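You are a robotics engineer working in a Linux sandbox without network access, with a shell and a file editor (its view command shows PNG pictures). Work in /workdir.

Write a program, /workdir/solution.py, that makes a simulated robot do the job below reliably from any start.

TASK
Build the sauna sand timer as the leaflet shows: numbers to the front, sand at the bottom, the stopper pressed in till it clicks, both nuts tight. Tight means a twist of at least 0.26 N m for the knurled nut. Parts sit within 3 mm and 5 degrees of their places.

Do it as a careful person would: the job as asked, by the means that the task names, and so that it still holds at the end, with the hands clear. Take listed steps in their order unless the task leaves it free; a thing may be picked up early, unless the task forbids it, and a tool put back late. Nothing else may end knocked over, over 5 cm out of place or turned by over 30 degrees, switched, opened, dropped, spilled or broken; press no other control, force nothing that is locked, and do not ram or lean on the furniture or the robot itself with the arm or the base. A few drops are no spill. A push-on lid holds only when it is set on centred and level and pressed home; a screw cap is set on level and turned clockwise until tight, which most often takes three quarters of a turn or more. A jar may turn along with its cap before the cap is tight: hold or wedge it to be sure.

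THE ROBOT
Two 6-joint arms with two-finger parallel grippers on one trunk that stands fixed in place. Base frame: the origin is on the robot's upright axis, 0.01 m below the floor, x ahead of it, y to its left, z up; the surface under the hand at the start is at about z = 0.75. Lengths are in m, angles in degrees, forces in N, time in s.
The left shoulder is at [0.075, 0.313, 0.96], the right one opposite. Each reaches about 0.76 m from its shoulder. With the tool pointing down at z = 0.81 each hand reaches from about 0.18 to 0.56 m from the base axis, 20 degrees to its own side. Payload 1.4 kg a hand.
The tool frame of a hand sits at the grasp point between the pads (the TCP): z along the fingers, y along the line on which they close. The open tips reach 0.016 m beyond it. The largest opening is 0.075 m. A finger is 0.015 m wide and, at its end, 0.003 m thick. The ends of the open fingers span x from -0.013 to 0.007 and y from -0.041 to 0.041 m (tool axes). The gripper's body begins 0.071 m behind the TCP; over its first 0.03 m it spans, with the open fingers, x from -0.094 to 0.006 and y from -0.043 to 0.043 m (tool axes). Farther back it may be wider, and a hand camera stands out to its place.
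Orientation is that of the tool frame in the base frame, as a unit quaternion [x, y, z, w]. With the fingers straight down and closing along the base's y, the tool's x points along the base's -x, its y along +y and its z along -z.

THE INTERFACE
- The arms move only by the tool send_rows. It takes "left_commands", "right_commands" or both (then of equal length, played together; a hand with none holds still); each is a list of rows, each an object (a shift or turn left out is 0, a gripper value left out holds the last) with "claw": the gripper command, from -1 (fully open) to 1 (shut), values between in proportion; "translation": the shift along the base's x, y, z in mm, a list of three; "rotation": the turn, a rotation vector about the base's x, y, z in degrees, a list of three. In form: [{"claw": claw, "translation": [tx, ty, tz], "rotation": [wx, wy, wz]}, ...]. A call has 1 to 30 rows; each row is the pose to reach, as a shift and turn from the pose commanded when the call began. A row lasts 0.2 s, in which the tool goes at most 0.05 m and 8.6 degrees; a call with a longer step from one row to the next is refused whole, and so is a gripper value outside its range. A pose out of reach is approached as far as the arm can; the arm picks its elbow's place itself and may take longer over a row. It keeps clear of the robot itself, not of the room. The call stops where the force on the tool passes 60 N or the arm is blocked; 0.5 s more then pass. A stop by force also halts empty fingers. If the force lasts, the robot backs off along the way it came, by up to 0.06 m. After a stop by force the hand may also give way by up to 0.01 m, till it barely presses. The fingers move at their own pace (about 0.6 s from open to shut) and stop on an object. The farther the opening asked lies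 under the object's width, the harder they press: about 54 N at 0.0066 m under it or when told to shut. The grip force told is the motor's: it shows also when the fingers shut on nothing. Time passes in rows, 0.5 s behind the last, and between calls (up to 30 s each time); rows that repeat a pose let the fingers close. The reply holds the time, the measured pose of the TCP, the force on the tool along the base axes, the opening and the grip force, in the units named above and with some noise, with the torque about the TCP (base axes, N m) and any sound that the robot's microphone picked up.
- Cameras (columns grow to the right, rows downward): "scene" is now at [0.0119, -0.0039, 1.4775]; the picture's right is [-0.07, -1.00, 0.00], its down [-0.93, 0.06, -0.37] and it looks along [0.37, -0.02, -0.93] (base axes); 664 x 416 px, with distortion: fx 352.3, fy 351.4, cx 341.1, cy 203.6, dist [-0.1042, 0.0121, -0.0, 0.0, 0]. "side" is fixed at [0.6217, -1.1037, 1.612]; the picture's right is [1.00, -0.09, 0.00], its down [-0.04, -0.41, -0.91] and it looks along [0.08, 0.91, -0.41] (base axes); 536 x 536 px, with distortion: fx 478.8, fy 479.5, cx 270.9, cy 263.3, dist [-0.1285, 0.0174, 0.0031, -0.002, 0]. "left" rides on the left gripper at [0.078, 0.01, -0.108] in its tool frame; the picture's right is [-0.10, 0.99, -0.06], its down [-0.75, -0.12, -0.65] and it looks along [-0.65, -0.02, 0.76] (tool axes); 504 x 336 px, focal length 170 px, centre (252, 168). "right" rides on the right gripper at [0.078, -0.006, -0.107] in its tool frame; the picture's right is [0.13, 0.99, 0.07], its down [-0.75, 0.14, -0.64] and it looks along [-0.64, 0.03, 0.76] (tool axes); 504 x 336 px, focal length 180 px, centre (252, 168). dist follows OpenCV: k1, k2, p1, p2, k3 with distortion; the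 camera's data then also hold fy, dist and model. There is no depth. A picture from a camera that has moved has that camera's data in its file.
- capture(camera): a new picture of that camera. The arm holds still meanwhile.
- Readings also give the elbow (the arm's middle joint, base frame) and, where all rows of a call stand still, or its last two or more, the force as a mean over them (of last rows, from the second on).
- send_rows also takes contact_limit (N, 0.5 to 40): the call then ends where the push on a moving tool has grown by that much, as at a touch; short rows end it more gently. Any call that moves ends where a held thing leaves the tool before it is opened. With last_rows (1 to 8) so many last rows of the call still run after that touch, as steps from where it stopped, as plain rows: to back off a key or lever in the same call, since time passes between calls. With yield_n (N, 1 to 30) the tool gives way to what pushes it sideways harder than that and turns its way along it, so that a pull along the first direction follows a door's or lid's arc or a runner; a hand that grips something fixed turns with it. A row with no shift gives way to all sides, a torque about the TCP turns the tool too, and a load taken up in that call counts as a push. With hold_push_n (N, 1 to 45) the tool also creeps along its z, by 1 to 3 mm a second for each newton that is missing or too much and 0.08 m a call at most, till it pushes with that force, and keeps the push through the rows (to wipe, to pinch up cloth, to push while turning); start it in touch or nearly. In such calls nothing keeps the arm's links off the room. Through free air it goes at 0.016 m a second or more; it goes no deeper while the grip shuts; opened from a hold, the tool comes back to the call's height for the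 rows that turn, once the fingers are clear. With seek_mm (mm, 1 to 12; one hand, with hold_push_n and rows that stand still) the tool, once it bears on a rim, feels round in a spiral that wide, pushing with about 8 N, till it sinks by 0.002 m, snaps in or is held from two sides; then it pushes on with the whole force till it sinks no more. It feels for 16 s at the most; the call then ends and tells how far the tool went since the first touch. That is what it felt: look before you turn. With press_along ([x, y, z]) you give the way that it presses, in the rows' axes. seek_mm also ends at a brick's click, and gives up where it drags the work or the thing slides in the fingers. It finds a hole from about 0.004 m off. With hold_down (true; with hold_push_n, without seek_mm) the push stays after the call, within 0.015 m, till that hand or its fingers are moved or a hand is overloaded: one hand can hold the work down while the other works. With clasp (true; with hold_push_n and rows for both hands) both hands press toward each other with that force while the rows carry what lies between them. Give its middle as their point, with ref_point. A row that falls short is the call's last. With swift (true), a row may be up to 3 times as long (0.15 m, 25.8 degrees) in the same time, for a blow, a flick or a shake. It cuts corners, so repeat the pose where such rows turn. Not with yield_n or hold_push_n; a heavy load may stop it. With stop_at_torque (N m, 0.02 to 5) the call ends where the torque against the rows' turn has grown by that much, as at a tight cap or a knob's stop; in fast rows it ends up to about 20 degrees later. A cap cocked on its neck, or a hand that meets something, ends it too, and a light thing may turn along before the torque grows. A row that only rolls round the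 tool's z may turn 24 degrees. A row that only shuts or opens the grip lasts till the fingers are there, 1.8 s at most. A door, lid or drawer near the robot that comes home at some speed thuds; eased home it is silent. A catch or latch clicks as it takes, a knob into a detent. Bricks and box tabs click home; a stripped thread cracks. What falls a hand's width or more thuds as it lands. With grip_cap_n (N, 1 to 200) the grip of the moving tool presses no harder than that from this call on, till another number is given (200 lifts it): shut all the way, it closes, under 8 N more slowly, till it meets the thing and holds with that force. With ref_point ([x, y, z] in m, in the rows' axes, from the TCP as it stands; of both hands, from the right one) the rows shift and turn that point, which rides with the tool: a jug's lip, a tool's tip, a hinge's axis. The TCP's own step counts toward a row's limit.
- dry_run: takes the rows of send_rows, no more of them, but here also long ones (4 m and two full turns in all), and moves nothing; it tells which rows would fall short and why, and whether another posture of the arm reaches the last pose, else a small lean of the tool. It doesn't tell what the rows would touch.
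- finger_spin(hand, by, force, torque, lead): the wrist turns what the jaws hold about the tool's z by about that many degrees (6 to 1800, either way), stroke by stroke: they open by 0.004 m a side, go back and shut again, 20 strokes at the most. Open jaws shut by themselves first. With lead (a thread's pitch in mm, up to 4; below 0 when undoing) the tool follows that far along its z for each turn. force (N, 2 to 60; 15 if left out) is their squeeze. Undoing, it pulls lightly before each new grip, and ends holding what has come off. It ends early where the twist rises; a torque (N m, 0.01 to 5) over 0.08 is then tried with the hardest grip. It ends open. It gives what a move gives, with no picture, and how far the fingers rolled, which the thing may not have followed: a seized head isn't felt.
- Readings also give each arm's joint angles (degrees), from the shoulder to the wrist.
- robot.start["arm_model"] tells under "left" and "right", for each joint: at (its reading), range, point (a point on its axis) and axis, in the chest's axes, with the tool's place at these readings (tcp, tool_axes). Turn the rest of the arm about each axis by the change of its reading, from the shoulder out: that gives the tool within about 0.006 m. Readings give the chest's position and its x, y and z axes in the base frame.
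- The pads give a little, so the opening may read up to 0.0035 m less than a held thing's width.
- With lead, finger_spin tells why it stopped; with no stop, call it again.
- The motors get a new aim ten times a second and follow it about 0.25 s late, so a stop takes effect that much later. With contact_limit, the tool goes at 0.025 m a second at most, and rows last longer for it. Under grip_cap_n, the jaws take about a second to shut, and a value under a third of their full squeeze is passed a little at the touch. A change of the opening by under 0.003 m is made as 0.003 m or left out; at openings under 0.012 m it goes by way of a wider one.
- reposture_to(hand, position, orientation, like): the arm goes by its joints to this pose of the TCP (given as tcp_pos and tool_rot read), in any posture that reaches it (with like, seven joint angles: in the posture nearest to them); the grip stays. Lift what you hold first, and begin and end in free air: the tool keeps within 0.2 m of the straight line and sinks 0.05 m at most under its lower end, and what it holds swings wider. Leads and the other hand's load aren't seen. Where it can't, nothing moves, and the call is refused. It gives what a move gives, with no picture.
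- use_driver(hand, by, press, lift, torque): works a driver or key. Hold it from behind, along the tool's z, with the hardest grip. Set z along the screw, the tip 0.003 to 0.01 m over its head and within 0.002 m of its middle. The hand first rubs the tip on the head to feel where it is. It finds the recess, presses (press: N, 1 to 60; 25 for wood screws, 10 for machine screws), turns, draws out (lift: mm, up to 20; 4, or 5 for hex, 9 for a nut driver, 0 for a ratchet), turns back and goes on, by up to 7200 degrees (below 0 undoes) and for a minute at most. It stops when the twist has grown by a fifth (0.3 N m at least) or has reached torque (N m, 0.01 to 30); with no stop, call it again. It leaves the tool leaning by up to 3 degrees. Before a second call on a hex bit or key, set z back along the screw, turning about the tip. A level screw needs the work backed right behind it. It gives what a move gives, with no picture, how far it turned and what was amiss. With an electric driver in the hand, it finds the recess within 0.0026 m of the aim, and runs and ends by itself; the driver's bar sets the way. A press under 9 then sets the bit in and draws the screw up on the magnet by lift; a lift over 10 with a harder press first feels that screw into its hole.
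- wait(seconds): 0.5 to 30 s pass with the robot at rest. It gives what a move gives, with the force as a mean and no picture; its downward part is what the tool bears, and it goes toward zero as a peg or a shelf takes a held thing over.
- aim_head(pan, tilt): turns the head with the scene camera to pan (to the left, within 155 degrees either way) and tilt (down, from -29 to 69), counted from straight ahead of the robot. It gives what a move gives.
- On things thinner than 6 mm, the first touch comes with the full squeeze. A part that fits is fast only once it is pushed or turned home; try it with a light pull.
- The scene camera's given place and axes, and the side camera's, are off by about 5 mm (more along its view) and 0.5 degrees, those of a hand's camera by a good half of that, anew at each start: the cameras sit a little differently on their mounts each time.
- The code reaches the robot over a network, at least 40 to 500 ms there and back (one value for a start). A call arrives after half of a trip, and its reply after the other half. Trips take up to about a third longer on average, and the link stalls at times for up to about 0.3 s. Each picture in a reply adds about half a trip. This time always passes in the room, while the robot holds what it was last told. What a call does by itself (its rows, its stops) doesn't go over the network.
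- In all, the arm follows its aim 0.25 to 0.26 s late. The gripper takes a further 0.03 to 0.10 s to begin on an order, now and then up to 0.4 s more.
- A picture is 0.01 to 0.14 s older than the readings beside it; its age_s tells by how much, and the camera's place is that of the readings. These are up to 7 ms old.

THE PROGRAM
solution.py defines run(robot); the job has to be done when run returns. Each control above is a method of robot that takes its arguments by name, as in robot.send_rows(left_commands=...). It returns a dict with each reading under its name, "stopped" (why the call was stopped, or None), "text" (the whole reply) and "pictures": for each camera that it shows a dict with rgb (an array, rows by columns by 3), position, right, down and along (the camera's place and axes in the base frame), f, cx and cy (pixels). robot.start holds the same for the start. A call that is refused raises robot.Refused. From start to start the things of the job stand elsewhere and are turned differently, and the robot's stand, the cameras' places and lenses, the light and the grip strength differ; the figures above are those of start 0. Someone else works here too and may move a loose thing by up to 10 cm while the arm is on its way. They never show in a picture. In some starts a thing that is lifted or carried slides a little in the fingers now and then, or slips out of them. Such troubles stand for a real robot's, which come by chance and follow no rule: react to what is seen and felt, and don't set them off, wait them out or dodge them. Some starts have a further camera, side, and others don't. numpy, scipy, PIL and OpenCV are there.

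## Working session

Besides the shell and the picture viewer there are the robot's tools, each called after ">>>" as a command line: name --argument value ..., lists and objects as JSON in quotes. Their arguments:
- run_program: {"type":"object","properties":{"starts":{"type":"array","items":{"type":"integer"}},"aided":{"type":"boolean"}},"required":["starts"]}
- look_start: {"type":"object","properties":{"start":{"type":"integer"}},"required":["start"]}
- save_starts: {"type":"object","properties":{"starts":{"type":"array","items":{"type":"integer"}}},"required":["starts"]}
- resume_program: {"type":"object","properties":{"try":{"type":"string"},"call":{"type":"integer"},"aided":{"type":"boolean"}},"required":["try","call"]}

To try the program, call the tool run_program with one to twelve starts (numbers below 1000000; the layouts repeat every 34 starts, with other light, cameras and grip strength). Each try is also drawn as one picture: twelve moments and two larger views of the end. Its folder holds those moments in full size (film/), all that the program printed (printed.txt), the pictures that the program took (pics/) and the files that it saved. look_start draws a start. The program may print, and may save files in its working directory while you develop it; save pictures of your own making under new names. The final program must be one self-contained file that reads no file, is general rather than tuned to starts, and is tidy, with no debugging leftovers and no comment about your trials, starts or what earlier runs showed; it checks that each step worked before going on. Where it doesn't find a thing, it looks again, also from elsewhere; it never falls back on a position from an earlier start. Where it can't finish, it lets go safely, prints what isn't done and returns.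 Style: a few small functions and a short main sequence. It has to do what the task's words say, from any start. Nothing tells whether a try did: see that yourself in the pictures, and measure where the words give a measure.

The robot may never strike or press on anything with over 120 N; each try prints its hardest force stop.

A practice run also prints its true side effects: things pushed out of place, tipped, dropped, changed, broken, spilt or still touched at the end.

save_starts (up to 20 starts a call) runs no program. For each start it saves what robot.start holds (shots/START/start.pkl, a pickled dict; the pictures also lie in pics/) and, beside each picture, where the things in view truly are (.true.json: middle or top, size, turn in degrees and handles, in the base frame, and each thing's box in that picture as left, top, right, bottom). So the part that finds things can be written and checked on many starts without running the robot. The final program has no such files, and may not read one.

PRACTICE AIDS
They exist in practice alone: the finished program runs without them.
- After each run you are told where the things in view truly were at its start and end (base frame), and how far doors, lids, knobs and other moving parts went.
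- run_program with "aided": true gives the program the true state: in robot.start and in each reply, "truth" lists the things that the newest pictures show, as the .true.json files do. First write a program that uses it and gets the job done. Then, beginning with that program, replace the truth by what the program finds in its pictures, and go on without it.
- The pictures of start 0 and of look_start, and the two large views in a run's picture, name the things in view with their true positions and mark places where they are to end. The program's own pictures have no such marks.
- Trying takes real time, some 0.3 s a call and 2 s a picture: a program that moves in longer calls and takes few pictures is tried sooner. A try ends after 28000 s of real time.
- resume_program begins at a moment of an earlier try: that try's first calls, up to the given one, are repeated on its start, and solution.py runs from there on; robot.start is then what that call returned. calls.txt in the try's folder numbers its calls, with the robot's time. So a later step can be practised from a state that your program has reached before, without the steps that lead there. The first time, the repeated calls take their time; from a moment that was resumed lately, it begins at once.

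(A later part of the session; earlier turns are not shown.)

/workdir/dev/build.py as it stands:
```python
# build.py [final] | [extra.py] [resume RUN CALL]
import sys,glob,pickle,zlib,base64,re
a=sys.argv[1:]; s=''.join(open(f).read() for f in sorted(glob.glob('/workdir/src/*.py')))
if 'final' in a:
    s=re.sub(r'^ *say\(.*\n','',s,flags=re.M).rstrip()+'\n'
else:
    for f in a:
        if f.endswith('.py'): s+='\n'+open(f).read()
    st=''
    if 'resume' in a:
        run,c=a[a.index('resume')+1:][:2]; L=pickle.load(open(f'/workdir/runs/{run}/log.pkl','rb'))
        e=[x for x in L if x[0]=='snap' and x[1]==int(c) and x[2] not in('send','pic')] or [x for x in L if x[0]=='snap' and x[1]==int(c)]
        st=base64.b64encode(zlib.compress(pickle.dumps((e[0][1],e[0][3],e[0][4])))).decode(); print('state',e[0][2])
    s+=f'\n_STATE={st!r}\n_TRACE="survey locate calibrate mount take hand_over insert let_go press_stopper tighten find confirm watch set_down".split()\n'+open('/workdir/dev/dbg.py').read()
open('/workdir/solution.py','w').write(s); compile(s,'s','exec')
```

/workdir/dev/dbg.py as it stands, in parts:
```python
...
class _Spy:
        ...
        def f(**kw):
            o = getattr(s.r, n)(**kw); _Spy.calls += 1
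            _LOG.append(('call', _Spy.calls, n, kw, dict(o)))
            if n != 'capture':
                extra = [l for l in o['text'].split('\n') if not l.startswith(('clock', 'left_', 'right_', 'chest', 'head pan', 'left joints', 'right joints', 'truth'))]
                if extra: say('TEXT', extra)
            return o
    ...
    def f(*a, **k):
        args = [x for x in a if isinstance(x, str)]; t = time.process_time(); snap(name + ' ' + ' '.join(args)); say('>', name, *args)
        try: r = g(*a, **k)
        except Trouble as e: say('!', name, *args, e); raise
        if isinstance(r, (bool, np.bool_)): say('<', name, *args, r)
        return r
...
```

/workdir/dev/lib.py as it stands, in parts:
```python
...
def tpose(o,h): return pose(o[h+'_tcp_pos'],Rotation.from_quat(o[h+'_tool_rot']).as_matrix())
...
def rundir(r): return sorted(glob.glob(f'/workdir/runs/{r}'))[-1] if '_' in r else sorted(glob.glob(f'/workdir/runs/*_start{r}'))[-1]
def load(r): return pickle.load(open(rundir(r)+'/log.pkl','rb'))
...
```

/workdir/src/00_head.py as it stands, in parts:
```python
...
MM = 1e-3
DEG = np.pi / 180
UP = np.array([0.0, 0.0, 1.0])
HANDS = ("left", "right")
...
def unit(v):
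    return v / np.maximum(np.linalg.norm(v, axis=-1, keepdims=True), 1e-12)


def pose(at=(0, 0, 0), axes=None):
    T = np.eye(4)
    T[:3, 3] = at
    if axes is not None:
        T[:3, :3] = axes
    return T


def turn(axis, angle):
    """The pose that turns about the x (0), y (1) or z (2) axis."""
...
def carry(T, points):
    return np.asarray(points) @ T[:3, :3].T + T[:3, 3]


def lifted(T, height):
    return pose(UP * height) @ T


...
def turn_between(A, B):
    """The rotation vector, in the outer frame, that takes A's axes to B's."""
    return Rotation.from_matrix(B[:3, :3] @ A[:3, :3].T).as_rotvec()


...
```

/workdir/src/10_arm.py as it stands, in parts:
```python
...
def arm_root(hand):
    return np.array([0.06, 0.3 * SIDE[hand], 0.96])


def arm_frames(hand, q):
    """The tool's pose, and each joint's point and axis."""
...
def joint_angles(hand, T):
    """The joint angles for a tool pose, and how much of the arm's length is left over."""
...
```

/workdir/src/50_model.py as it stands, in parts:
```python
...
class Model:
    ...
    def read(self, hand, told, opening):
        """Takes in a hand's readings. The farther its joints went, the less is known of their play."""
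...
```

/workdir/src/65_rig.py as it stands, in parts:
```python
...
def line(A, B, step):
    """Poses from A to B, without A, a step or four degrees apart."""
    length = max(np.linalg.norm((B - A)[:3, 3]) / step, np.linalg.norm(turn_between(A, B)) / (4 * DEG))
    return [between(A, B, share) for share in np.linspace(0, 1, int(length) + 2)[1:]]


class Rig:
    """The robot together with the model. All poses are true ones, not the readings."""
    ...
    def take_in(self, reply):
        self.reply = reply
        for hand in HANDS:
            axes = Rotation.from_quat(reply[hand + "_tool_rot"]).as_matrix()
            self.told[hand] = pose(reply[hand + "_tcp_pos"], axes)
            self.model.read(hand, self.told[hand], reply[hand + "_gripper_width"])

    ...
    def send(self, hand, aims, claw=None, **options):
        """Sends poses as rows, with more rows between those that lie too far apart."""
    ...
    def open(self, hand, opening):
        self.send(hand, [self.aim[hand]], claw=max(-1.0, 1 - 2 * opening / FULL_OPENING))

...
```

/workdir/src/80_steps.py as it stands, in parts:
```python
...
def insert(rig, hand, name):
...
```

```bash
cd /workdir; cat runs/015*/log.txt
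```

```text
[17] left 8.1:2456 2.5:45 2.2:46 0.6:6 0.6:6 0.8:26 0.9:6 0.5:6 0.4:6 0.4:6 0.4:6 0.4:6 0.4:6 0.3:6 plunge (0.5 -0.5) -8.69
[17] right 12.1:245 4.3:246 1.1:6 1.4:6 1.3:56 0.9:6 0.1 ok plunge (-0.6 0.7) -7.24
[32] left 11.0:2456 1.9:246 0.8:6 0.7:2 0.5:6 0.4:6 0.2:6 0.2:6 0.0:6 0.1:6 0.1:6 0.1:6 0.1:6 0.1:6 plunge (0.9 1.0) -5.39
[32] right 21.0:245 5.7:2456 1.1:46 0.6:6 0.7:6 0.7:6 0.3:6 0.4:6 1.2:6 0.7:6 1.2:5 0.3:6 0.4:6 0.3:6 plunge (0.0 -0.3) -11.99
[47] left 18.6:1246 5.0:25 2.4:46 1.7:46 1.2:26 0.6:6 1.1:6 1.1:56 1.2:6 0.5:56 1.1:6 1.8:4 1.7:46 0.4:6 plunge (-0.1 -0.3) -6.06
[47] right 18.1:245 3.3:256 1.2:26 1.1:56 1.4:6 0.6:6 0.3:6 0.8:6 0.3:2 0.7:6 0.7:6 0.7:56 1.1:6 0.7:6 plunge (0.6 -0.4) -3.96
[62] left 15.7:136 4.7:5 1.9:5 1.3:6 0.4:6 0.6:6 0.6:6 0.6:6 0.6:6 0.6:6 0.8:6 0.8:4 2.5:46 1.6:46 plunge (-2.0 -2.1) -10.09
[62] right 4.6:2456 2.9:5 1.2:246 0.2 ok plunge (-2.3 -1.2) -12.3
[77] left 6.4:245 3.1:245 0.9:6 0.8:6 0.6:6 1.1:6 1.2:46 0.7:6 1.1:6 1.4:4 0.4:6 0.4:6 1.8:46 0.2:6 plunge (0.3 -1.7) -6.81
[77] right 22.8:456 6.1:45 1.2:4 0.3:6 0.4:6 0.4:6 1.0:46 1.0:46 1.2:46 0.9:56 0.3:6 0.3:6 0.4:6 0.3:6 plunge (-1.5 0.5) -13.29
[84] left 4.3:246 1.1:46 0.8:6 0.6:6 1.1:46 1.2:246 0.1 ok plunge (0.5 1.5) -9.56
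[84] right 6.7:256 3.2:25 2.1:246 0.9:26 0.3 ok plunge (-1.1 0.3) -8.44
[99] left 12.0:245 3.3:245 1.6:46 0.8:56 0.5:6 1.4:46 1.2:15 1.4:46 0.2:6 0.5:6 0.3:6 0.3:6 0.4:6 0.5:6 plunge (1.5 1.2) -9.18
[99] right 7.8:246 2.6:246 1.1:456 0.6:6 0.9:46 0.9:46 0.6:6 1.6:4 1.4:46 0.9:6 0.6:6 0.6:6 0.9:56 1.2:24 plunge (0.2 -0.7) -4.1
[106] left 13.9:146 3.5:56 1.5:6 1.6:46 1.0:56 0.6:6 0.5 ok plunge (0.3 1.2) -9.11
[106] right 15.1:236 3.7:46 2.2:46 0.4 ok plunge (3.0 -1.3) -9.94
[121] left 17.0:1246 3.2:25 0.7:6 0.2 ok plunge (-0.9 0.4) -4.8
[121] right 26.1:2356 5.2:246 1.4:6 2.1:46 0.8:46 1.1:46 0.2:2 0.5:6 1.9:46 1.2:6 1.2:6 1.0:6 1.2:6 0.5:6 plunge (-1.4 0.4) -7.81
[136] left 18.1:146 3.1:45 0.2:6 0.3:6 0.3:6 0.3:6 0.3:6 0.2:6 0.2:6 0.2:6 0.3:6 0.2:6 0.2:6 0.2:6 plunge (0.0 -0.9) -11.77
[136] right 21.6:2456 5.7:2456 1.2:56 0.8:6 0.4:6 0.6:6 1.0:46 0.8:46 0.5:6 0.6:6 0.5:6 1.0:6 0.8:6 2.4:4 plunge (2.0 -1.8) -12.55
[151] left 3.4:2456 0.3:6 0.2:2 0.2:2 1.0:6 1.0:4 0.7:6 0.5:6 0.4:6 0.5:6 0.6:6 1.2:6 1.6:46 0.3:6 plunge (2.0 1.8) -3.71
[151] right 7.7:234 1.4:246 0.8:6 0.5:56 0.7:256 0.3:6 0.4:6 0.3 ok plunge (0.9 0.4) -8.64
[161] left 17.4:1246 3.7:246 2.1:2456 2.0:46 0.6:26 1.0:246 1.8:24 1.3:46 0.9:6 0.5 ok plunge (0.3 0.4) -9.61
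[161] right 14.2:245 2.7:246 1.0:24 0.9:56 2.7:4 1.2:46 0.5:6 1.9:4 1.0:46 0.5 ok plunge (1.6 -0.5) -6.61
[176] left 5.0:245 1.4:24 0.1:2 0.9:6 1.1:6 0.8:4 0.4:26 1.0:4 0.8:6 0.9:6 1.3:4 1.7:46 1.6:46 1.3:4 plunge (2.0 1.6) -6.2
[176] right 6.1:2456 3.1:24 0.8:6 1.0:6 0.6:6 1.0:6 0.8:6 1.3:246 1.3:46 1.6:6 0.5:6 0.7:6 0.5:6 0.5:6 plunge (1.6 -1.2) -6.8
[191] left 16.8:126 2.3:26 1.3:26 0.4:6 0.4:6 0.4:6 0.3:6 0.2:6 0.3:6 0.3:26 0.6:2 0.6:6 0.6:234 1.4:4 plunge (3.7 2.2) -5.77
[191] right 0.8:6 0.5 ok plunge (0.2 0.8) -11.35
[191] cpu 2
[17] left 8.8:245 3.8:245 0.4:26 0.7:26 0.6:26 0.8:6 0.2:2 0.8:56 0.5:6 0.3:6 0.2:6 0.3:2 0.8:6 0.6:2 plunge (0.9 -0.3) -5.85
[17] right 10.9:246 6.7:24 0.9:6 0.7:6 0.7:6 0.7:4 0.7:6 0.6:6 1.1:6 0.6:6 0.2 ok plunge (-0.1 -0.8) -4.4
[32] left 10.9:2456 3.4:245 0.7:6 0.8:6 1.2:46 0.4:6 0.6:6 1.3:6 0.4:26 0.8:6 1.3:4 0.5:6 0.6:6 2.2:46 plunge (-1.8 -1.6) -9.85
[32] right 20.4:1246 7.8:45 1.7:46 1.1:6 0.5:56 0.2 ok plunge (1.9 -1.8) -8.08
[44] left 17.1:1246 3.4:245 0.7:6 0.9:4 0.3 ok plunge (0.5 0.9) -6.84
[44] right 19.9:2456 4.1:245 0.9:26 1.5:46 1.5:46 0.6:6 0.7:6 0.6:6 0.5:6 0.6:6 0.5:6 0.5 ok plunge (0.7 -0.5) -4.27
[59] left 15.4:136 4.5:45 0.8:6 0.5:6 0.5:6 0.6:2 1.6:46 1.1:4 0.6:6 0.4:6 0.5:6 0.4:6 0.6:6 0.6:6 plunge (0.3 0.1) -8.38
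[59] right 4.5:2456 2.9:26 0.5:2 0.5:26 0.9:56 0.3:2 0.5:6 0.7:6 1.5:5 0.6:6 1.2:6 1.0:4 1.6:46 0.6:6 plunge (-0.8 -1.0) -3.72
[74] left 5.0:245 3.2:245 0.4:6 0.3:6 0.2:6 0.2:6 0.2:6 0.3:6 0.4:6 0.4:6 0.4:6 0.4:6 0.8:6 0.2:6 plunge (1.2 0.8) -5.47
[74] right 21.4:245 4.8:46 1.2:46 0.8:6 0.6:6 0.9:4 0.8:6 1.0:6 0.7:6 2.0:46 0.4:6 0.8:6 1.4:46 0.7:46 plunge (-0.8 -0.9) -13.37
[88] left 2.2:246 2.0:246 1.4:4 0.9:26 0.4:2 0.0:2 0.5 ok plunge (1.5 -0.1) -4.39
[88] right 6.7:245 0.2:2 1.7:26 0.8:46 0.8:6 0.8:6 1.0:56 1.0:46 0.5:6 0.5:6 0.5:6 1.4:46 1.9:46 0.4 ok plunge (-0.7 -0.5) -5.24
[103] left 13.8:1346 3.8:256 1.6:256 1.0:46 1.3:6 1.2:6 0.9:6 1.6:4 0.6:6 0.6:6 0.6:56 1.9:4 0.6:6 0.5 ok plunge (-1.0 -0.5) -8.24
[103] right 8.2:245 3.5:245 1.3:46 0.7:6 0.7:6 0.6:56 1.5:6 1.2:56 1.9:5 0.4:6 0.3:6 1.0:6 1.0:6 0.3:6 plunge (1.1 0.2) -2.3
[118] left 12.9:146 2.6:6 1.0:6 0.3:6 0.3:6 0.5:6 0.1:6 0.1:6 0.1:6 0.1:6 0.3:6 1.4:4 0.5:56 2.3:46 plunge (-1.0 -0.4) -7.37
[118] right 14.9:236 3.8:246 1.1:46 1.2:46 0.9:46 0.8:46 0.7:46 0.4:6 0.3:6 1.3:6 1.4:6 0.7:6 0.8:6 1.3:6 plunge (-1.4 0.5) -16.85
[133] left 16.9:1246 5.0:245 0.7:6 0.7:6 0.7:6 1.2:46 1.1:26 2.0:46 0.8:6 0.3:6 0.2:6 0.3:6 1.8:4 0.5:6 plunge (1.5 1.3) -6.57
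[133] right 21.8:2356 3.0:246 0.9:246 0.4:6 0.4 ok plunge (0.1 1.5) -7.16
[148] left 18.1:1234 4.9:245 2.3:246 0.1 ok plunge (1.9 0.7) -2.58
[148] right 21.4:12456 3.9:24 2.4:46 1.1:4 0.8:6 0.5:6 0.5:6 0.5:6 0.5:6 0.5:6 0.6:6 0.6:6 0.9:46 0.7:6 plunge (-0.3 0.1) -15.64
[163] left 1.2:246 0.8:6 0.8:6 1.3:46 4.0:46 0.4 ok plunge (2.9 1.2) -11.75
[163] right 5.0:246 1.7:246 0.6:4 1.0:4 1.1:46 1.0:4 0.5:6 0.5:6 0.8:6 0.5:6 0.7:4 1.4:4 0.4:6 0.5:6 plunge (1.1 -1.1) -9.2
[178] left 18.3:12 3.3:245 2.0:46 0.4:6 0.4:6 0.4:6 0.4:6 0.4:6 0.3:6 0.3:6 0.5:6 0.3:6 0.3:6 0.4:6 plunge (0.7 1.5) -5.51
[178] right 15.2:2456 2.4:246 0.3 ok plunge (-2.0 1.1) -12.66
[193] left 4.9:245 2.3:245 1.3:246 1.2:246 1.1:56 0.5:6 0.4:6 0.6:6 0.2:6 0.3:6 0.6:6 0.7:2 2.5:46 0.5:6 plunge (-0.8 -1.1) -6.96
[193] right 9.7:2456 2.9:246 1.2:2456 1.3:46 1.1:4 1.8:46 1.0:6 0.3:6 0.4:6 0.7:6 0.9:6 0.8:6 0.5:6 0.6:6 plunge (0.8 -0.6) -7.89
[208] left 16.6:1234 1.9:26 2.0:6 1.2:46 0.6:6 1.9:4 0.3:2 1.1:4 0.1:2 2.1:456 0.7:6 1.1:46 0.3 ok plunge (1.7 0.1) -10.05
[208] right 1.4:456 1.6:24 1.5:4 0.8:6 2.5:46 1.2:46 0.7:4 0.8:6 0.7:6 0.6:6 0.5:6 0.5:6 0.5:6 0.4:6 plunge (1.0 -0.5) -12.05
[208] cpu 2
```

```bash
cd /workdir; cat > dev/m2.py <<'E'
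def jac(h,q,p):
    T,pts,ax=arm_frames(h,q); x=carry(T,p); return np.vstack([np.cross(ax,x-pts).T,ax.T])
def run(robot):
    rig = Rig(robot); rng=np.random.default_rng(0); out=[]; m=rig.model
    base={'left':np.array([-30,30,66,45,95,9.])*DEG,'right':np.array([-25,20,85,10,110,-20.])*DEG}
    for h in HANDS: rig.send(h,[arm_frames(h,q)[0] for q in np.linspace(m.joints[h],base[h],12)[1:]])
    def go(tag,f):
        kw={}
        for h in HANDS:
            s=rig.aim[h]; P=f(h,s)
            kw[h+'_commands']=[{"translation":((T-s)[:3,3]/MM).tolist(),"rotation":(turn_between(s,T)/DEG).tolist()} for T in P]; rig.aim[h]=P[-1]
        rig.take_in(robot.send_rows(**kw)); out.append((tag,dict(rig.aim),dict(rig.told)))
    Z=lambda *zs:(lambda h,s:[lifted(s,z*MM) for z in zs])
    Q=lambda qs:(lambda h,s:[arm_frames(h,joint_angles(h,s)[0]+np.array(q)*DEG)[0] for q in qs])
    go('-',Z(20,40)); go('-',Z(-4,-8,-12))
    for i in range(6): go('zero',Z(0,0))
    for i in range(8): go('tiny',Z(-.02,-.04))
    for i in range(20): go('1.5',Z(-1.5))
    go('-',Z(20,45)); go('-',Z(-5,-10,-15))
    for i in range(10): go('3x1',Z(-1,-2,-3))
    for i in range(10): go('peck',Z(8,16,16,12,8,4,0))
    for i in range(10): go('slowpeck',Z(8,16,16,12,9,6,4,2,1,0))
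    a=np.array([.8,1.4,-.9,1,.8,.8])
    for i in range(8):
        go('dither',Q([a*x for x in(1,-1,.8,-.7,.6,-.5,.4,-.3,.2,0)]))
        go('dplunge',Q([np.eye(6)[1]*x for x in(.8,1.1,1.4,1.7)])); go('-',Q([np.eye(6)[1]*-1.7]))
    pickle.dump(out,open('out.pkl','wb'))
E
python dev/build.py dev/m2.py
cat > /tmp/a.py <<'E'
import sys; sys.path.insert(0,'/workdir/dev')
from lib import *
tip=np.array([.04,0,.05])
for r in sys.argv[1:]:
  out=pickle.load(open(rundir(r)+'/out.pkl','rb'))
  for h in HANDS:
    print('==',r,h)
    for tag in dict.fromkeys(o[0] for o in out if o[0]!='-'):
        D=[]
        for o in out:
            if o[0]==tag:
                x=carry(o[2][h],tip); R=turn(2,np.arctan2(*(x-arm_root(h))[1::-1]))[:3,:3]; D.append((x-carry(o[1][h],tip))@R*1000)
        D=np.array(D); print(f'{tag:9}','mean',D.mean(0).round(1),'sd',D.std(0).round(2),'radial',' '.join(f'{v:.1f}' for v in D[:,0]))
E
```

```text
(no output)
```

>>> run_program --starts '[28,29]' --aided true

```text
start 28: the program ran to its end; ended at 178 s after 94 calls; force stops 0; side effects: none; picture: runs/016_start28/film.png
truly, at the start (base frame, m): minute scale middle [0.522, 0.269, 0.808], turned -91.0 degrees; sand glass middle [0.517, 0.164, 0.813], turned -154.0 degrees; spindle middle [0.4, 0.273, 0.804], turned -122.0 degrees; spindle middle [0.384, 0.189, 0.804], turned -145.0 degrees; timer crossbar middle [0.499, -0.237, 0.77], turned 105.0 degrees; timer washer middle [0.414, -0.243, 0.766], turned -67.0 degrees; timer washer middle [0.41, -0.308, 0.766], turned 87.0 degrees; rubber stopper middle [0.353, -0.109, 0.767], turned 134.0 degrees; knurled nut middle [0.34, -0.256, 0.764], turned -21.0 degrees; knurled nut middle [0.306, -0.313, 0.764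], turned -179.0 degrees; timer base middle [0.455, -0.015, 0.826], turned -93.0 degrees; sand timer kit board middle [0.423, -0.014, 0.764], turned -93.0 degrees
truly, at the end (base frame, m): minute scale middle [0.522, 0.269, 0.808], turned -91.0 degrees; sand glass middle [0.517, 0.164, 0.813], turned -154.0 degrees; spindle middle [0.4, 0.273, 0.804], turned -122.0 degrees; spindle middle [0.384, 0.189, 0.804], turned -145.0 degrees; timer crossbar middle [0.499, -0.237, 0.77], turned 105.0 degrees; timer washer middle [0.414, -0.243, 0.766], turned -67.0 degrees; timer washer middle [0.41, -0.308, 0.766], turned 87.0 degrees; rubber stopper middle [0.353, -0.109, 0.767], turned 134.0 degrees; knurled nut middle [0.34, -0.256, 0.764], turned -21.0 degrees; knurled nut middle [0.306, -0.313, 0.764], turned -179.0 degrees

start 29: the program ran to its end; ended at 136 s after 94 calls; force stops 0; side effects: none; picture: runs/016_start29/film.png
truly, at the start (base frame, m): minute scale middle [0.56, 0.296, 0.799], turned -93.0 degrees; sand glass middle [0.553, 0.194, 0.804], turned 150.0 degrees; spindle middle [0.422, 0.316, 0.794], turned 42.0 degrees; spindle middle [0.404, 0.207, 0.794], turned 136.0 degrees; timer crossbar middle [0.545, -0.206, 0.762], turned -60.0 degrees; timer washer middle [0.447, -0.202, 0.757], turned -79.0 degrees; timer washer middle [0.445, -0.268, 0.757], turned 115.0 degrees; rubber stopper middle [0.418, -0.076, 0.759], turned 150.0 degrees; knurled nut middle [0.362, -0.173, 0.756], turned -134.0 degrees; knurled nut middle [0.326, -0.28, 0.756], turned 142.0 degrees; timer base middle [0.49, 0.02, 0.816], turned -93.0 degrees; sand timer kit board middle [0.46, 0.022, 0.756], turned -93.0 degrees
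truly, at the end (base frame, m): minute scale middle [0.56, 0.296, 0.799], turned -93.0 degrees; sand glass middle [0.553, 0.194, 0.804], turned 150.0 degrees; spindle middle [0.422, 0.316, 0.794], turned 42.0 degrees; spindle middle [0.404, 0.207, 0.794], turned 136.0 degrees; timer crossbar middle [0.545, -0.206, 0.762], turned -60.0 degrees; timer washer middle [0.447, -0.202, 0.757], turned -79.0 degrees; timer washer middle [0.445, -0.268, 0.757], turned 115.0 degrees; rubber stopper middle [0.418, -0.076, 0.759], turned 150.0 degrees; knurled nut middle [0.362, -0.173, 0.756], turned -134.0 degrees; knurled nut middle [0.326, -0.28, 0.756], turned 142.0 degrees
```

```bash
cd /workdir/dev; python /tmp/a.py 28 29
```

```text
== 28 left
zero      mean [-0.7 -1.6  1.8] sd [0. 0. 0.] radial -0.7 -0.7 -0.7 -0.7 -0.7 -0.7
tiny      mean [-0.7 -1.6  2. ] sd [0.   0.   0.09] radial -0.7 -0.7 -0.7 -0.7 -0.7 -0.7 -0.7 -0.7
1.5       mean [-0.9 -1.7 -4. ] sd [0.37 0.24 1.99] radial -1.1 -1.5 -0.1 -0.3 -0.8 -0.7 -0.8 -0.3 -0.6 -1.1 -0.7 -1.2 -1.1 -0.7 -0.8 -1.0 -0.5 -1.3 -1.0 -1.4
3x1       mean [-0.9 -1.7 -3.8] sd [0.35 0.31 2.48] radial -0.3 -0.4 -1.4 -0.9 -0.8 -0.9 -1.4 -1.2 -0.6 -1.0
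peck      mean [-0.9 -1.9 -4.1] sd [0.69 0.37 1.16] radial -1.3 -0.1 0.1 -0.3 -1.2 -2.4 -1.0 -1.1 -0.5 -1.3
slowpeck  mean [-1.  -1.6 -3.6] sd [0.3  0.23 0.69] radial -1.5 -0.9 -0.8 -0.5 -1.4 -0.9 -0.6 -1.0 -1.2 -1.1
dither    mean [-0.7 -0.2 -2.5] sd [0.49 0.41 0.92] radial -0.2 -0.5 -0.6 -0.1 -1.3 -1.3 -0.3 -1.3
dplunge   mean [ 0.2 -0.   7.1] sd [0.59 0.41 0.92] radial 1.0 0.6 0.3 -0.3 -0.7 -0.6 0.5 0.6
== 28 right
zero      mean [-0.6  2.9  6.7] sd [0.01 0.05 0.02] radial -0.6 -0.6 -0.6 -0.6 -0.6 -0.6
tiny      mean [-0.6  3.   6.9] sd [0.   0.   0.09] radial -0.6 -0.6 -0.6 -0.6 -0.6 -0.6 -0.6 -0.6
1.5       mean [-0.2  3.1  4.6] sd [0.53 0.23 1.13] radial -0.3 -1.2 -0.9 -0.3 -0.9 -1.1 -0.4 -0.5 0.3 -0.1 -0.4 -0.3 0.7 0.5 0.6 0.2 0.1 -0.1 -0.1 0.2
3x1       mean [-0.3  3.2  2.9] sd [0.5  0.24 1.41] radial -0.9 -0.5 -0.4 -0.1 -1.3 -0.4 0.0 0.4 0.3 -0.3
peck      mean [-0.1  3.1  2.2] sd [0.4  0.44 1.21] radial -0.3 0.6 -0.2 0.5 0.2 -0.6 -0.2 -0.5 -0.2 -0.4
slowpeck  mean [-0.1  2.9  2.8] sd [0.25 0.27 1.05] radial 0.4 -0.2 -0.5 -0.4 0.0 0.3 -0.1 -0.2 -0.2 -0.1
dither    mean [-0.9  0.5 -4.4] sd [0.47 0.51 1.26] radial -1.1 -0.8 -1.4 -0.6 -0.4 -1.0 -1.8 -0.3
dplunge   mean [-1.1  0.2  6.9] sd [0.35 0.53 0.85] radial -0.7 -1.4 -1.7 -0.8 -0.6 -1.4 -1.1 -1.2
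== 29 left
zero      mean [-1.3  0.3 -0. ] sd [0. 0. 0.] radial -1.3 -1.3 -1.3 -1.3 -1.3 -1.3
tiny      mean [-1.3  0.3  0.2] sd [0.   0.   0.09] radial -1.3 -1.3 -1.3 -1.3 -1.3 -1.3 -1.3 -1.3
1.5       mean [-1.4  0.5 -5.6] sd [0.37 0.19 1.86] radial -1.3 -1.8 -1.3 -1.8 -1.1 -0.9 -1.6 -0.8 -1.5 -1.4 -1.3 -1.8 -1.9 -1.3 -0.7 -1.6 -1.9 -0.8 -1.5 -1.7
3x1       mean [-1.8  0.2 -6.2] sd [0.24 0.15 0.58] radial -1.6 -1.7 -2.0 -1.6 -1.5 -2.1 -1.5 -2.0 -2.0 -1.6
peck      mean [-1.8  0.1 -5. ] sd [0.6  0.32 1.26] radial -0.5 -2.1 -2.2 -1.8 -2.2 -1.4 -1.8 -2.4 -2.5 -1.1
slowpeck  mean [-1.6 -0.  -3.9] sd [0.43 0.27 0.78] radial -1.4 -1.6 -1.9 -2.0 -2.2 -1.6 -1.1 -1.5 -1.7 -0.7
dither    mean [-0.9  0.1 -2.7] sd [0.46 0.4  1.2 ] radial -1.1 -1.2 -1.2 -0.7 -0.4 0.1 -1.3 -1.0
dplunge   mean [-0.   0.3  6.8] sd [0.51 0.7  1.56] radial -0.0 -0.5 -1.0 -0.0 -0.0 0.5 -0.0 0.8
== 29 right
zero      mean [-0.2  2.8  4.6] sd [0. 0. 0.] radial -0.2 -0.2 -0.2 -0.2 -0.2 -0.2
tiny      mean [-0.2  2.8  4.8] sd [0.   0.   0.09] radial -0.2 -0.2 -0.2 -0.2 -0.2 -0.2 -0.2 -0.2
1.5       mean [0.3 2.3 1.6] sd [0.27 0.42 0.77] radial -0.3 0.4 -0.1 0.2 -0.1 0.1 0.1 0.1 0.5 0.3 0.5 0.3 0.8 0.4 0.6 0.2 0.5 0.5 0.5 0.6
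3x1       mean [0.2 2.2 1.3] sd [0.2  0.28 0.88] radial 0.1 -0.1 -0.1 0.1 -0.1 0.4 0.5 0.1 0.4 0.3
peck      mean [0.3 1.9 0.8] sd [0.42 0.22 1.05] radial 0.1 0.7 0.5 0.6 0.0 0.0 -0.2 -0.5 0.4 0.9
slowpeck  mean [0.5 2.1 1.3] sd [0.35 0.3  0.84] radial 0.5 1.2 0.2 0.5 0.2 0.0 0.1 0.6 0.7 0.7
dither    mean [-0.7  0.7 -3.8] sd [0.78 0.58 1.96] radial 0.6 0.0 -1.0 -0.8 -1.0 -1.3 -2.0 0.0
dplunge   mean [-1.2  0.3  5.6] sd [0.72 0.71 1.84] radial 0.0 -0.8 -0.9 -0.9 -1.6 -2.3 -2.2 -1.0
```

```bash
cd /workdir; python - <<'E'
s=open('dev/m2.py').read(); s=s[:s.index("    go('-',Z(20,40))")]+'''
    def tan(h,s): return unit(np.cross(UP,s[:3,3]-arm_root(h)))
    ZY=lambda zs,ys:(lambda h,s:[pose(tan(h,s)*y*MM)@lifted(s,z*MM) for z,y in zip(zs,ys)])
    E=np.eye(6)
    ZJ=lambda zs,ys:(lambda h,s:[arm_frames(h,joint_angles(h,lifted(s,z*MM))[0]+E[4]*y*.27*DEG)[0] for z,y in zip(zs,ys)])
    go('-',Z(15,30)); go('-',Z(-4,-8,-12,-14,-15))
    for i in range(10): go('sidepeck',ZY((8,16,16,13,10,8,6,4,2,1,0),(-5,-9,-7,-5,-3.5,-2,-1,-.4,0,0,0)))
    for i in range(18): go('ystair',ZY([0],[.3]))
    for i in range(14): go('yzstair',ZY([-1.2],[.3]))
    for i in range(18): go('yzback',ZY([-1.2],[-.5]))
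    go('-',Z(25,50)); go('-',Z(-4,-8,-12,-14,-15))
    for i in range(10): go('j5peck',ZJ((8,16,16,13,10,8,6,4,2,1,0),(-5,-9,-7,-5,-3.5,-2,-1,-.4,0,0,0)))
    for i in range(16): go('j5stair',ZJ([0],[.3]))
    for i in range(16): go('j5back',ZJ([0],[-.4]))
    pickle.dump(out,open('out.pkl','wb'))
'''
open('dev/m2.py','w').write(s)
s=open('/tmp/a.py').read().replace("'radial',' '.join(f'{v:.1f}' for v in D[:,0])","'tan',' '.join(f'{v:.1f}' for v in D[:,1])"); open('/tmp/a.py','w').write(s)
E
python dev/build.py dev/m2.py
```

```text
(no output)
```

>>> run_program --starts '[28,29]' --aided true

```text
start 28: the program ran to its end; ended at 181 s after 108 calls; force stops 0; side effects: none; picture: runs/017_start28/film.png
truly, at the start (base frame, m): minute scale middle [0.522, 0.269, 0.808], turned -91.0 degrees; sand glass middle [0.517, 0.164, 0.813], turned -154.0 degrees; spindle middle [0.4, 0.273, 0.804], turned -122.0 degrees; spindle middle [0.384, 0.189, 0.804], turned -145.0 degrees; timer crossbar middle [0.499, -0.237, 0.77], turned 105.0 degrees; timer washer middle [0.414, -0.243, 0.766], turned -67.0 degrees; timer washer middle [0.41, -0.308, 0.766], turned 87.0 degrees; rubber stopper middle [0.353, -0.109, 0.767], turned 134.0 degrees; knurled nut middle [0.34, -0.256, 0.764], turned -21.0 degrees; knurled nut middle [0.306, -0.313, 0.764], turned -179.0 degrees; timer base middle [0.455, -0.015, 0.826], turned -93.0 degrees; sand timer kit board middle [0.423, -0.014, 0.764], turned -93.0 degrees
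truly, at the end (base frame, m): minute scale middle [0.522, 0.269, 0.808], turned -91.0 degrees; sand glass middle [0.517, 0.164, 0.813], turned -154.0 degrees; spindle middle [0.4, 0.273, 0.804], turned -122.0 degrees; spindle middle [0.384, 0.189, 0.804], turned -145.0 degrees; timer crossbar middle [0.499, -0.237, 0.77], turned 105.0 degrees; timer washer middle [0.414, -0.243, 0.766], turned -67.0 degrees; timer washer middle [0.41, -0.308, 0.766], turned 87.0 degrees; rubber stopper middle [0.353, -0.109, 0.767], turned 134.0 degrees; knurled nut middle [0.34, -0.256, 0.764], turned -21.0 degrees; knurled nut middle [0.306, -0.313, 0.764], turned -179.0 degrees

start 29: the program ran to its end; ended at 131 s after 108 calls; force stops 0; side effects: none; picture: runs/017_start29/film.png
truly, at the start (base frame, m): minute scale middle [0.56, 0.296, 0.799], turned -93.0 degrees; sand glass middle [0.553, 0.194, 0.804], turned 150.0 degrees; spindle middle [0.422, 0.316, 0.794], turned 42.0 degrees; spindle middle [0.404, 0.207, 0.794], turned 136.0 degrees; timer crossbar middle [0.545, -0.206, 0.762], turned -60.0 degrees; timer washer middle [0.447, -0.202, 0.757], turned -79.0 degrees; timer washer middle [0.445, -0.268, 0.757], turned 115.0 degrees; rubber stopper middle [0.418, -0.076, 0.759], turned 150.0 degrees; knurled nut middle [0.362, -0.173, 0.756], turned -134.0 degrees; knurled nut middle [0.326, -0.28, 0.756], turned 142.0 degrees; timer base middle [0.49, 0.02, 0.816], turned -93.0 degrees; sand timer kit board middle [0.46, 0.022, 0.756], turned -93.0 degrees
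truly, at the end (base frame, m): minute scale middle [0.56, 0.296, 0.799], turned -93.0 degrees; sand glass middle [0.553, 0.194, 0.804], turned 150.0 degrees; spindle middle [0.422, 0.316, 0.794], turned 42.0 degrees; spindle middle [0.404, 0.207, 0.794], turned 136.0 degrees; timer crossbar middle [0.545, -0.206, 0.762], turned -60.0 degrees; timer washer middle [0.447, -0.202, 0.757], turned -79.0 degrees; timer washer middle [0.445, -0.268, 0.757], turned 115.0 degrees; rubber stopper middle [0.418, -0.076, 0.759], turned 150.0 degrees; knurled nut middle [0.362, -0.173, 0.756], turned -134.0 degrees; knurled nut middle [0.326, -0.28, 0.756], turned 142.0 degrees
```

```bash
cd /workdir/dev; python /tmp/a.py 28 29
```

```text
== 28 left
sidepeck  mean [-0.8 -1.5 -0.7] sd [0.46 0.46 1.24] tan -2.3 -1.6 -1.7 -1.4 -1.5 -0.7 -1.9 -1.7 -1.6 -0.8
ystair    mean [-0.9 -1.  -1.5] sd [0.4  0.58 1.03] tan -1.1 -1.4 -1.2 -1.5 -1.1 -1.1 -1.4 -1.7 -2.0 -2.3 -1.0 -0.9 -0.8 -0.2 -0.1 -0.4 -0.5 -0.4
yzstair   mean [-1.2  0.6 -4.1] sd [0.29 0.57 1.19] tan -0.7 0.1 0.1 0.5 0.2 1.1 1.0 0.6 0.4 0.7 1.6 1.2 0.9 0.8
yzback    mean [-1.1  3.1 -5. ] sd [0.38 1.25 0.64] tan 1.0 1.2 1.9 2.1 1.8 1.8 2.5 3.0 2.8 3.3 3.7 4.0 4.0 4.1 4.6 4.7 4.9 4.7
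j5peck    mean [-0.6  1.4 -2.3] sd [0.32 0.59 1.35] tan 1.9 2.6 1.8 1.5 1.2 0.8 1.3 1.1 0.3 1.4
j5stair   mean [-1.4  1.4 -6.3] sd [0.09 0.82 0.86] tan 1.1 0.9 0.5 3.1 1.7 1.3 1.0 0.9 3.1 1.6 1.3 1.0 0.7 0.4 2.6 1.4
j5back    mean [-1.   3.  -6.5] sd [0.15 0.53 0.13] tan 1.8 2.2 2.3 3.0 2.6 3.3 3.1 3.0 3.0 3.4 3.3 3.9 3.1 3.3 3.3 3.7
== 28 right
sidepeck  mean [-0.4 -0.3  5.3] sd [0.31 0.35 0.96] tan -0.1 0.4 -0.6 -0.9 -0.3 -0.2 -0.1 -0.1 -0.1 -0.7
ystair    mean [-0.8 -0.   5.1] sd [0.16 0.3  0.27] tan -0.1 0.2 -0.1 -0.4 -0.1 -0.4 -0.3 -0.6 0.5 0.2 -0.1 0.4 0.1 -0.2 0.3 -0.0 -0.3 0.2
yzstair   mean [-0.7  0.9  6.7] sd [0.29 0.74 0.92] tan -0.1 0.2 0.3 0.5 0.5 -0.0 1.4 1.0 0.6 0.7 0.7 2.3 1.9 2.0
yzback    mean [-0.9  3.   7.6] sd [0.31 0.42 0.53] tan 2.3 2.8 2.7 2.6 3.0 3.0 3.3 3.2 3.8 3.9 3.4 2.9 2.8 3.1 3.1 2.4 2.9 2.5
j5peck    mean [-0.6  4.3  1.9] sd [0.29 0.44 0.66] tan 4.5 3.9 3.6 3.8 4.2 4.1 5.0 5.0 4.1 4.3
j5stair   mean [-0.5  4.2  0.7] sd [0.17 0.59 1.29] tan 4.6 5.4 5.0 3.8 4.0 4.2 3.6 4.0 3.9 4.2 4.3 4.5 4.5 4.8 3.0 3.5
j5back    mean [-1.   1.4  0.2] sd [0.28 0.98 0.25] tan 3.5 2.7 2.7 2.6 2.2 1.6 1.1 1.4 0.9 0.7 0.5 0.3 1.0 0.0 1.2 0.6
== 29 left
sidepeck  mean [-1.3 -1.6 -2.8] sd [0.35 0.66 1.15] tan -3.1 -2.1 -1.6 -0.9 -1.4 -1.9 -1.8 -1.1 -1.1 -0.8
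ystair    mean [-1.7 -0.5 -5.8] sd [0.14 0.39 0.1 ] tan -1.2 -0.5 -0.8 -0.2 -0.5 -0.8 -1.1 -0.4 -0.7 0.1 -0.3 -0.6 -0.1 -0.4 -0.7 0.1 -0.2 0.2
yzstair   mean [-1.4  0.7 -6.4] sd [0.34 0.48 0.93] tan 0.3 1.0 0.3 0.1 0.9 0.7 0.4 0.3 -0.0 0.6 0.5 1.4 1.6 1.1
yzback    mean [-1.7  3.9 -5.7] sd [0.69 1.03 1.34] tan 1.5 2.6 2.8 2.7 3.1 3.6 3.7 3.7 3.7 4.4 4.3 4.9 5.2 4.7 5.3 4.9 5.2 4.2
j5peck    mean [-1.   1.  -2.6] sd [0.28 0.55 2.11] tan 1.7 1.1 0.8 1.6 0.7 1.4 0.5 0.3 0.2 1.8
j5stair   mean [-0.8  0.4 -6.8] sd [0.15 0.33 0.09] tan 0.4 0.8 0.5 0.4 1.2 0.9 0.6 0.1 0.6 0.2 -0.1 0.6 0.2 0.4 0.0 0.2
j5back    mean [ 0.   2.2 -5. ] sd [0.33 1.06 0.93] tan 0.2 0.6 1.0 1.3 1.2 1.7 2.1 2.8 2.7 3.0 3.2 3.3 3.0 3.3 3.6 2.7
== 29 right
sidepeck  mean [-0.1 -1.1  4.8] sd [0.24 0.39 0.47] tan -1.3 -0.3 -0.8 -1.3 -0.8 -1.6 -1.1 -1.7 -0.9 -1.3
ystair    mean [ 0.1 -0.9  4.3] sd [0.19 0.5  0.26] tan -1.6 -1.1 -1.5 -1.8 -0.7 -0.9 -1.2 -0.1 -0.4 -0.7 -1.0 -1.1 -1.2 -1.5 -0.1 -0.4 -0.3 -0.6
yzstair   mean [-0.1  0.3  7.5] sd [0.28 0.42 0.96] tan -0.7 0.1 0.3 0.4 0.2 0.0 -0.1 0.8 0.7 0.4 1.1 0.6 0.5 0.4
yzback    mean [-0.6  2.3  6.9] sd [0.46 0.74 0.84] tan 0.5 1.3 1.5 1.8 1.5 2.3 1.9 2.2 2.6 2.2 2.6 2.7 2.6 3.5 3.4 3.1 2.8 2.6
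j5peck    mean [-0.6  3.9  2.6] sd [0.42 1.01 0.82] tan 5.4 3.7 5.0 4.6 4.5 2.9 4.3 2.3 2.4 4.2
j5stair   mean [-0.2  4.1  0.5] sd [0.24 0.49 1.05] tan 3.0 3.3 3.4 3.7 4.0 4.3 4.3 4.6 4.8 4.5 4.1 3.7 4.6 4.1 4.2 4.5
j5back    mean [-0.5  2.3 -0. ] sd [0.38 0.93 0.29] tan 4.1 3.7 3.3 3.2 2.9 3.0 2.5 1.8 2.0 1.6 1.2 1.8 1.8 1.5 1.0 1.2
```

```bash
cd /workdir/dev; sed -n 20,22p ../runs/017_start28/calls.txt | cut -c1-400; cat > /tmp/b.py <<'E'
import sys; sys.path.insert(0,'/workdir/dev')
from lib import *
np.set_printoptions(precision=2,suppress=True,linewidth=200)
def lags(L,h,nt,nr):
    aim=None;E=[]
    for e in L:
        if e[0]!='call' or 'left_tcp_pos' not in e[4]: continue
        if aim is None: aim=tpose(e[4],h)
        r=e[3].get(h+'_commands')
        if r:
            r=r[-1]; aim=pose(aim[:3,3]+np.round(r['translation'],nt)*MM,Rotation.from_rotvec(np.round(r['rotation'],nr)*DEG).as_matrix()@aim[:3,:3])
        E.append((joint_angles(h,aim)[0]-joint_angles(h,tpose(e[4],h))[0])/DEG)
    return np.array(E)
if __name__=='__main__':
  Ls=[load(r) for r in('014_start28','015_start28','015_start29','017_start28','017_start29')]
  for nt,nr in((9,9),(1,9),(1,2),(1,1),(9,1),(0,1)):
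    print(nt,nr,np.mean([lags(L,h,nt,nr).std(0) for L in Ls for h in HANDS],0),np.array([lags(L,h,nt,nr).std(0).mean() for L in Ls for h in HANDS]))
E
python /tmp/b.py
```

```text
20 49.8 s send_rows
21 51.0 s send_rows
22 52.3 s send_rows
9 9 [0.17 0.44 0.31 0.35 0.3  0.31] [0.29 0.26 0.33 0.36 0.35 0.33 0.33 0.29 0.32 0.26]
1 9 [0.14 0.46 0.3  0.34 0.29 0.3 ] [0.29 0.25 0.32 0.35 0.35 0.33 0.34 0.26 0.32 0.23]
1 2 [0.14 0.46 0.3  0.34 0.29 0.3 ] [0.28 0.25 0.32 0.36 0.35 0.33 0.34 0.26 0.32 0.23]
1 1 [0.15 0.47 0.42 0.46 0.34 0.34] [0.29 0.28 0.4  0.43 0.55 0.38 0.39 0.27 0.39 0.25]
9 1 [0.18 0.47 0.47 0.48 0.35 0.35] [0.3  0.29 0.42 0.44 0.56 0.39 0.41 0.31 0.43 0.29]
0 1 [0.32 0.49 0.88 0.78 0.42 0.34] [0.41 0.48 0.48 0.54 0.71 0.48 0.56 0.61 0.55 0.58]
```

```bash
cd /workdir/dev; cat > /tmp/b.py <<'E'
import sys; sys.path.insert(0,'/workdir/dev')
from lib import *
np.set_printoptions(precision=3,suppress=True,linewidth=200)
def lags(L,h,mode):
    aim=None;E=[]
    for e in L:
        if e[0]!='call' or 'left_tcp_pos' not in e[4]: continue
        if aim is None: aim=tpose(e[4],h)
        r=e[3].get(h+'_commands')
        if r:
            r=r[-1]; w=np.array(r['rotation'])*DEG
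            if mode=='rad3': w=w.round(3)
            if mode=='deg2': w=(w/DEG).round(2)*DEG
            R=Rotation.from_rotvec(w).as_matrix()@aim[:3,:3]
            if mode[0]=='q': R=Rotation.from_quat(Rotation.from_matrix(R).as_quat().round(int(mode[1]))).as_matrix()
            aim=pose(aim[:3,3]+np.round(r['translation'],9 if mode=='raw' else 1)*MM,R)
        E.append((joint_angles(h,aim)[0]-joint_angles(h,tpose(e[4],h))[0])/DEG)
    return np.array(E)
Ls=[load(r) for r in('014_start28','015_start28','015_start29','017_start28','017_start29')]
for mode in('none','deg2','rad3','q3','q4'):
    print(mode,np.mean([lags(L,h,mode).std(0) for L in Ls for h in HANDS],0),np.array([lags(L,h,mode).std(0).mean() for L in Ls for h in HANDS]))
W,H=1500,130; im=np.full((H*6,W,3),255,np.uint8)
for k,L in enumerate((Ls[0],Ls[3],Ls[4])):
  for h,c in zip(HANDS,((255,0,0),(0,0,255))):
    E=lags(L,h,'none')
    for j in range(6):
        x=(np.arange(len(E))*4.5+k*500+5)
        for v in(-1,0,1): cv2.line(im,(k*500,j*H+65-50*v),(k*500+490,j*H+65-50*v),(200,200,200) if v else (0,0,0))
        cv2.polylines(im,[np.column_stack([x,j*H+65-50*E[:,j]]).astype(np.int32)],False,c,1,cv2.LINE_AA)
cv2.imwrite('/workdir/pics/a.png',im)
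E
python /tmp/b.py
```

```text
none [0.141 0.456 0.297 0.34  0.287 0.301] [0.285 0.25  0.32  0.355 0.349 0.328 0.338 0.257 0.322 0.231]
deg2 [0.141 0.459 0.298 0.336 0.288 0.301] [0.282 0.25  0.32  0.356 0.347 0.328 0.341 0.259 0.323 0.231]
rad3 [0.15  0.487 0.356 0.407 0.329 0.326] [0.353 0.259 0.339 0.376 0.358 0.351 0.404 0.31  0.387 0.289]
q3 [0.185 0.481 0.332 0.399 0.477 0.338] [0.335 0.288 0.374 0.437 0.431 0.388 0.332 0.405 0.328 0.368]
q4 [0.14  0.454 0.29  0.336 0.289 0.299] [0.284 0.247 0.321 0.355 0.35  0.328 0.324 0.261 0.311 0.234]
```

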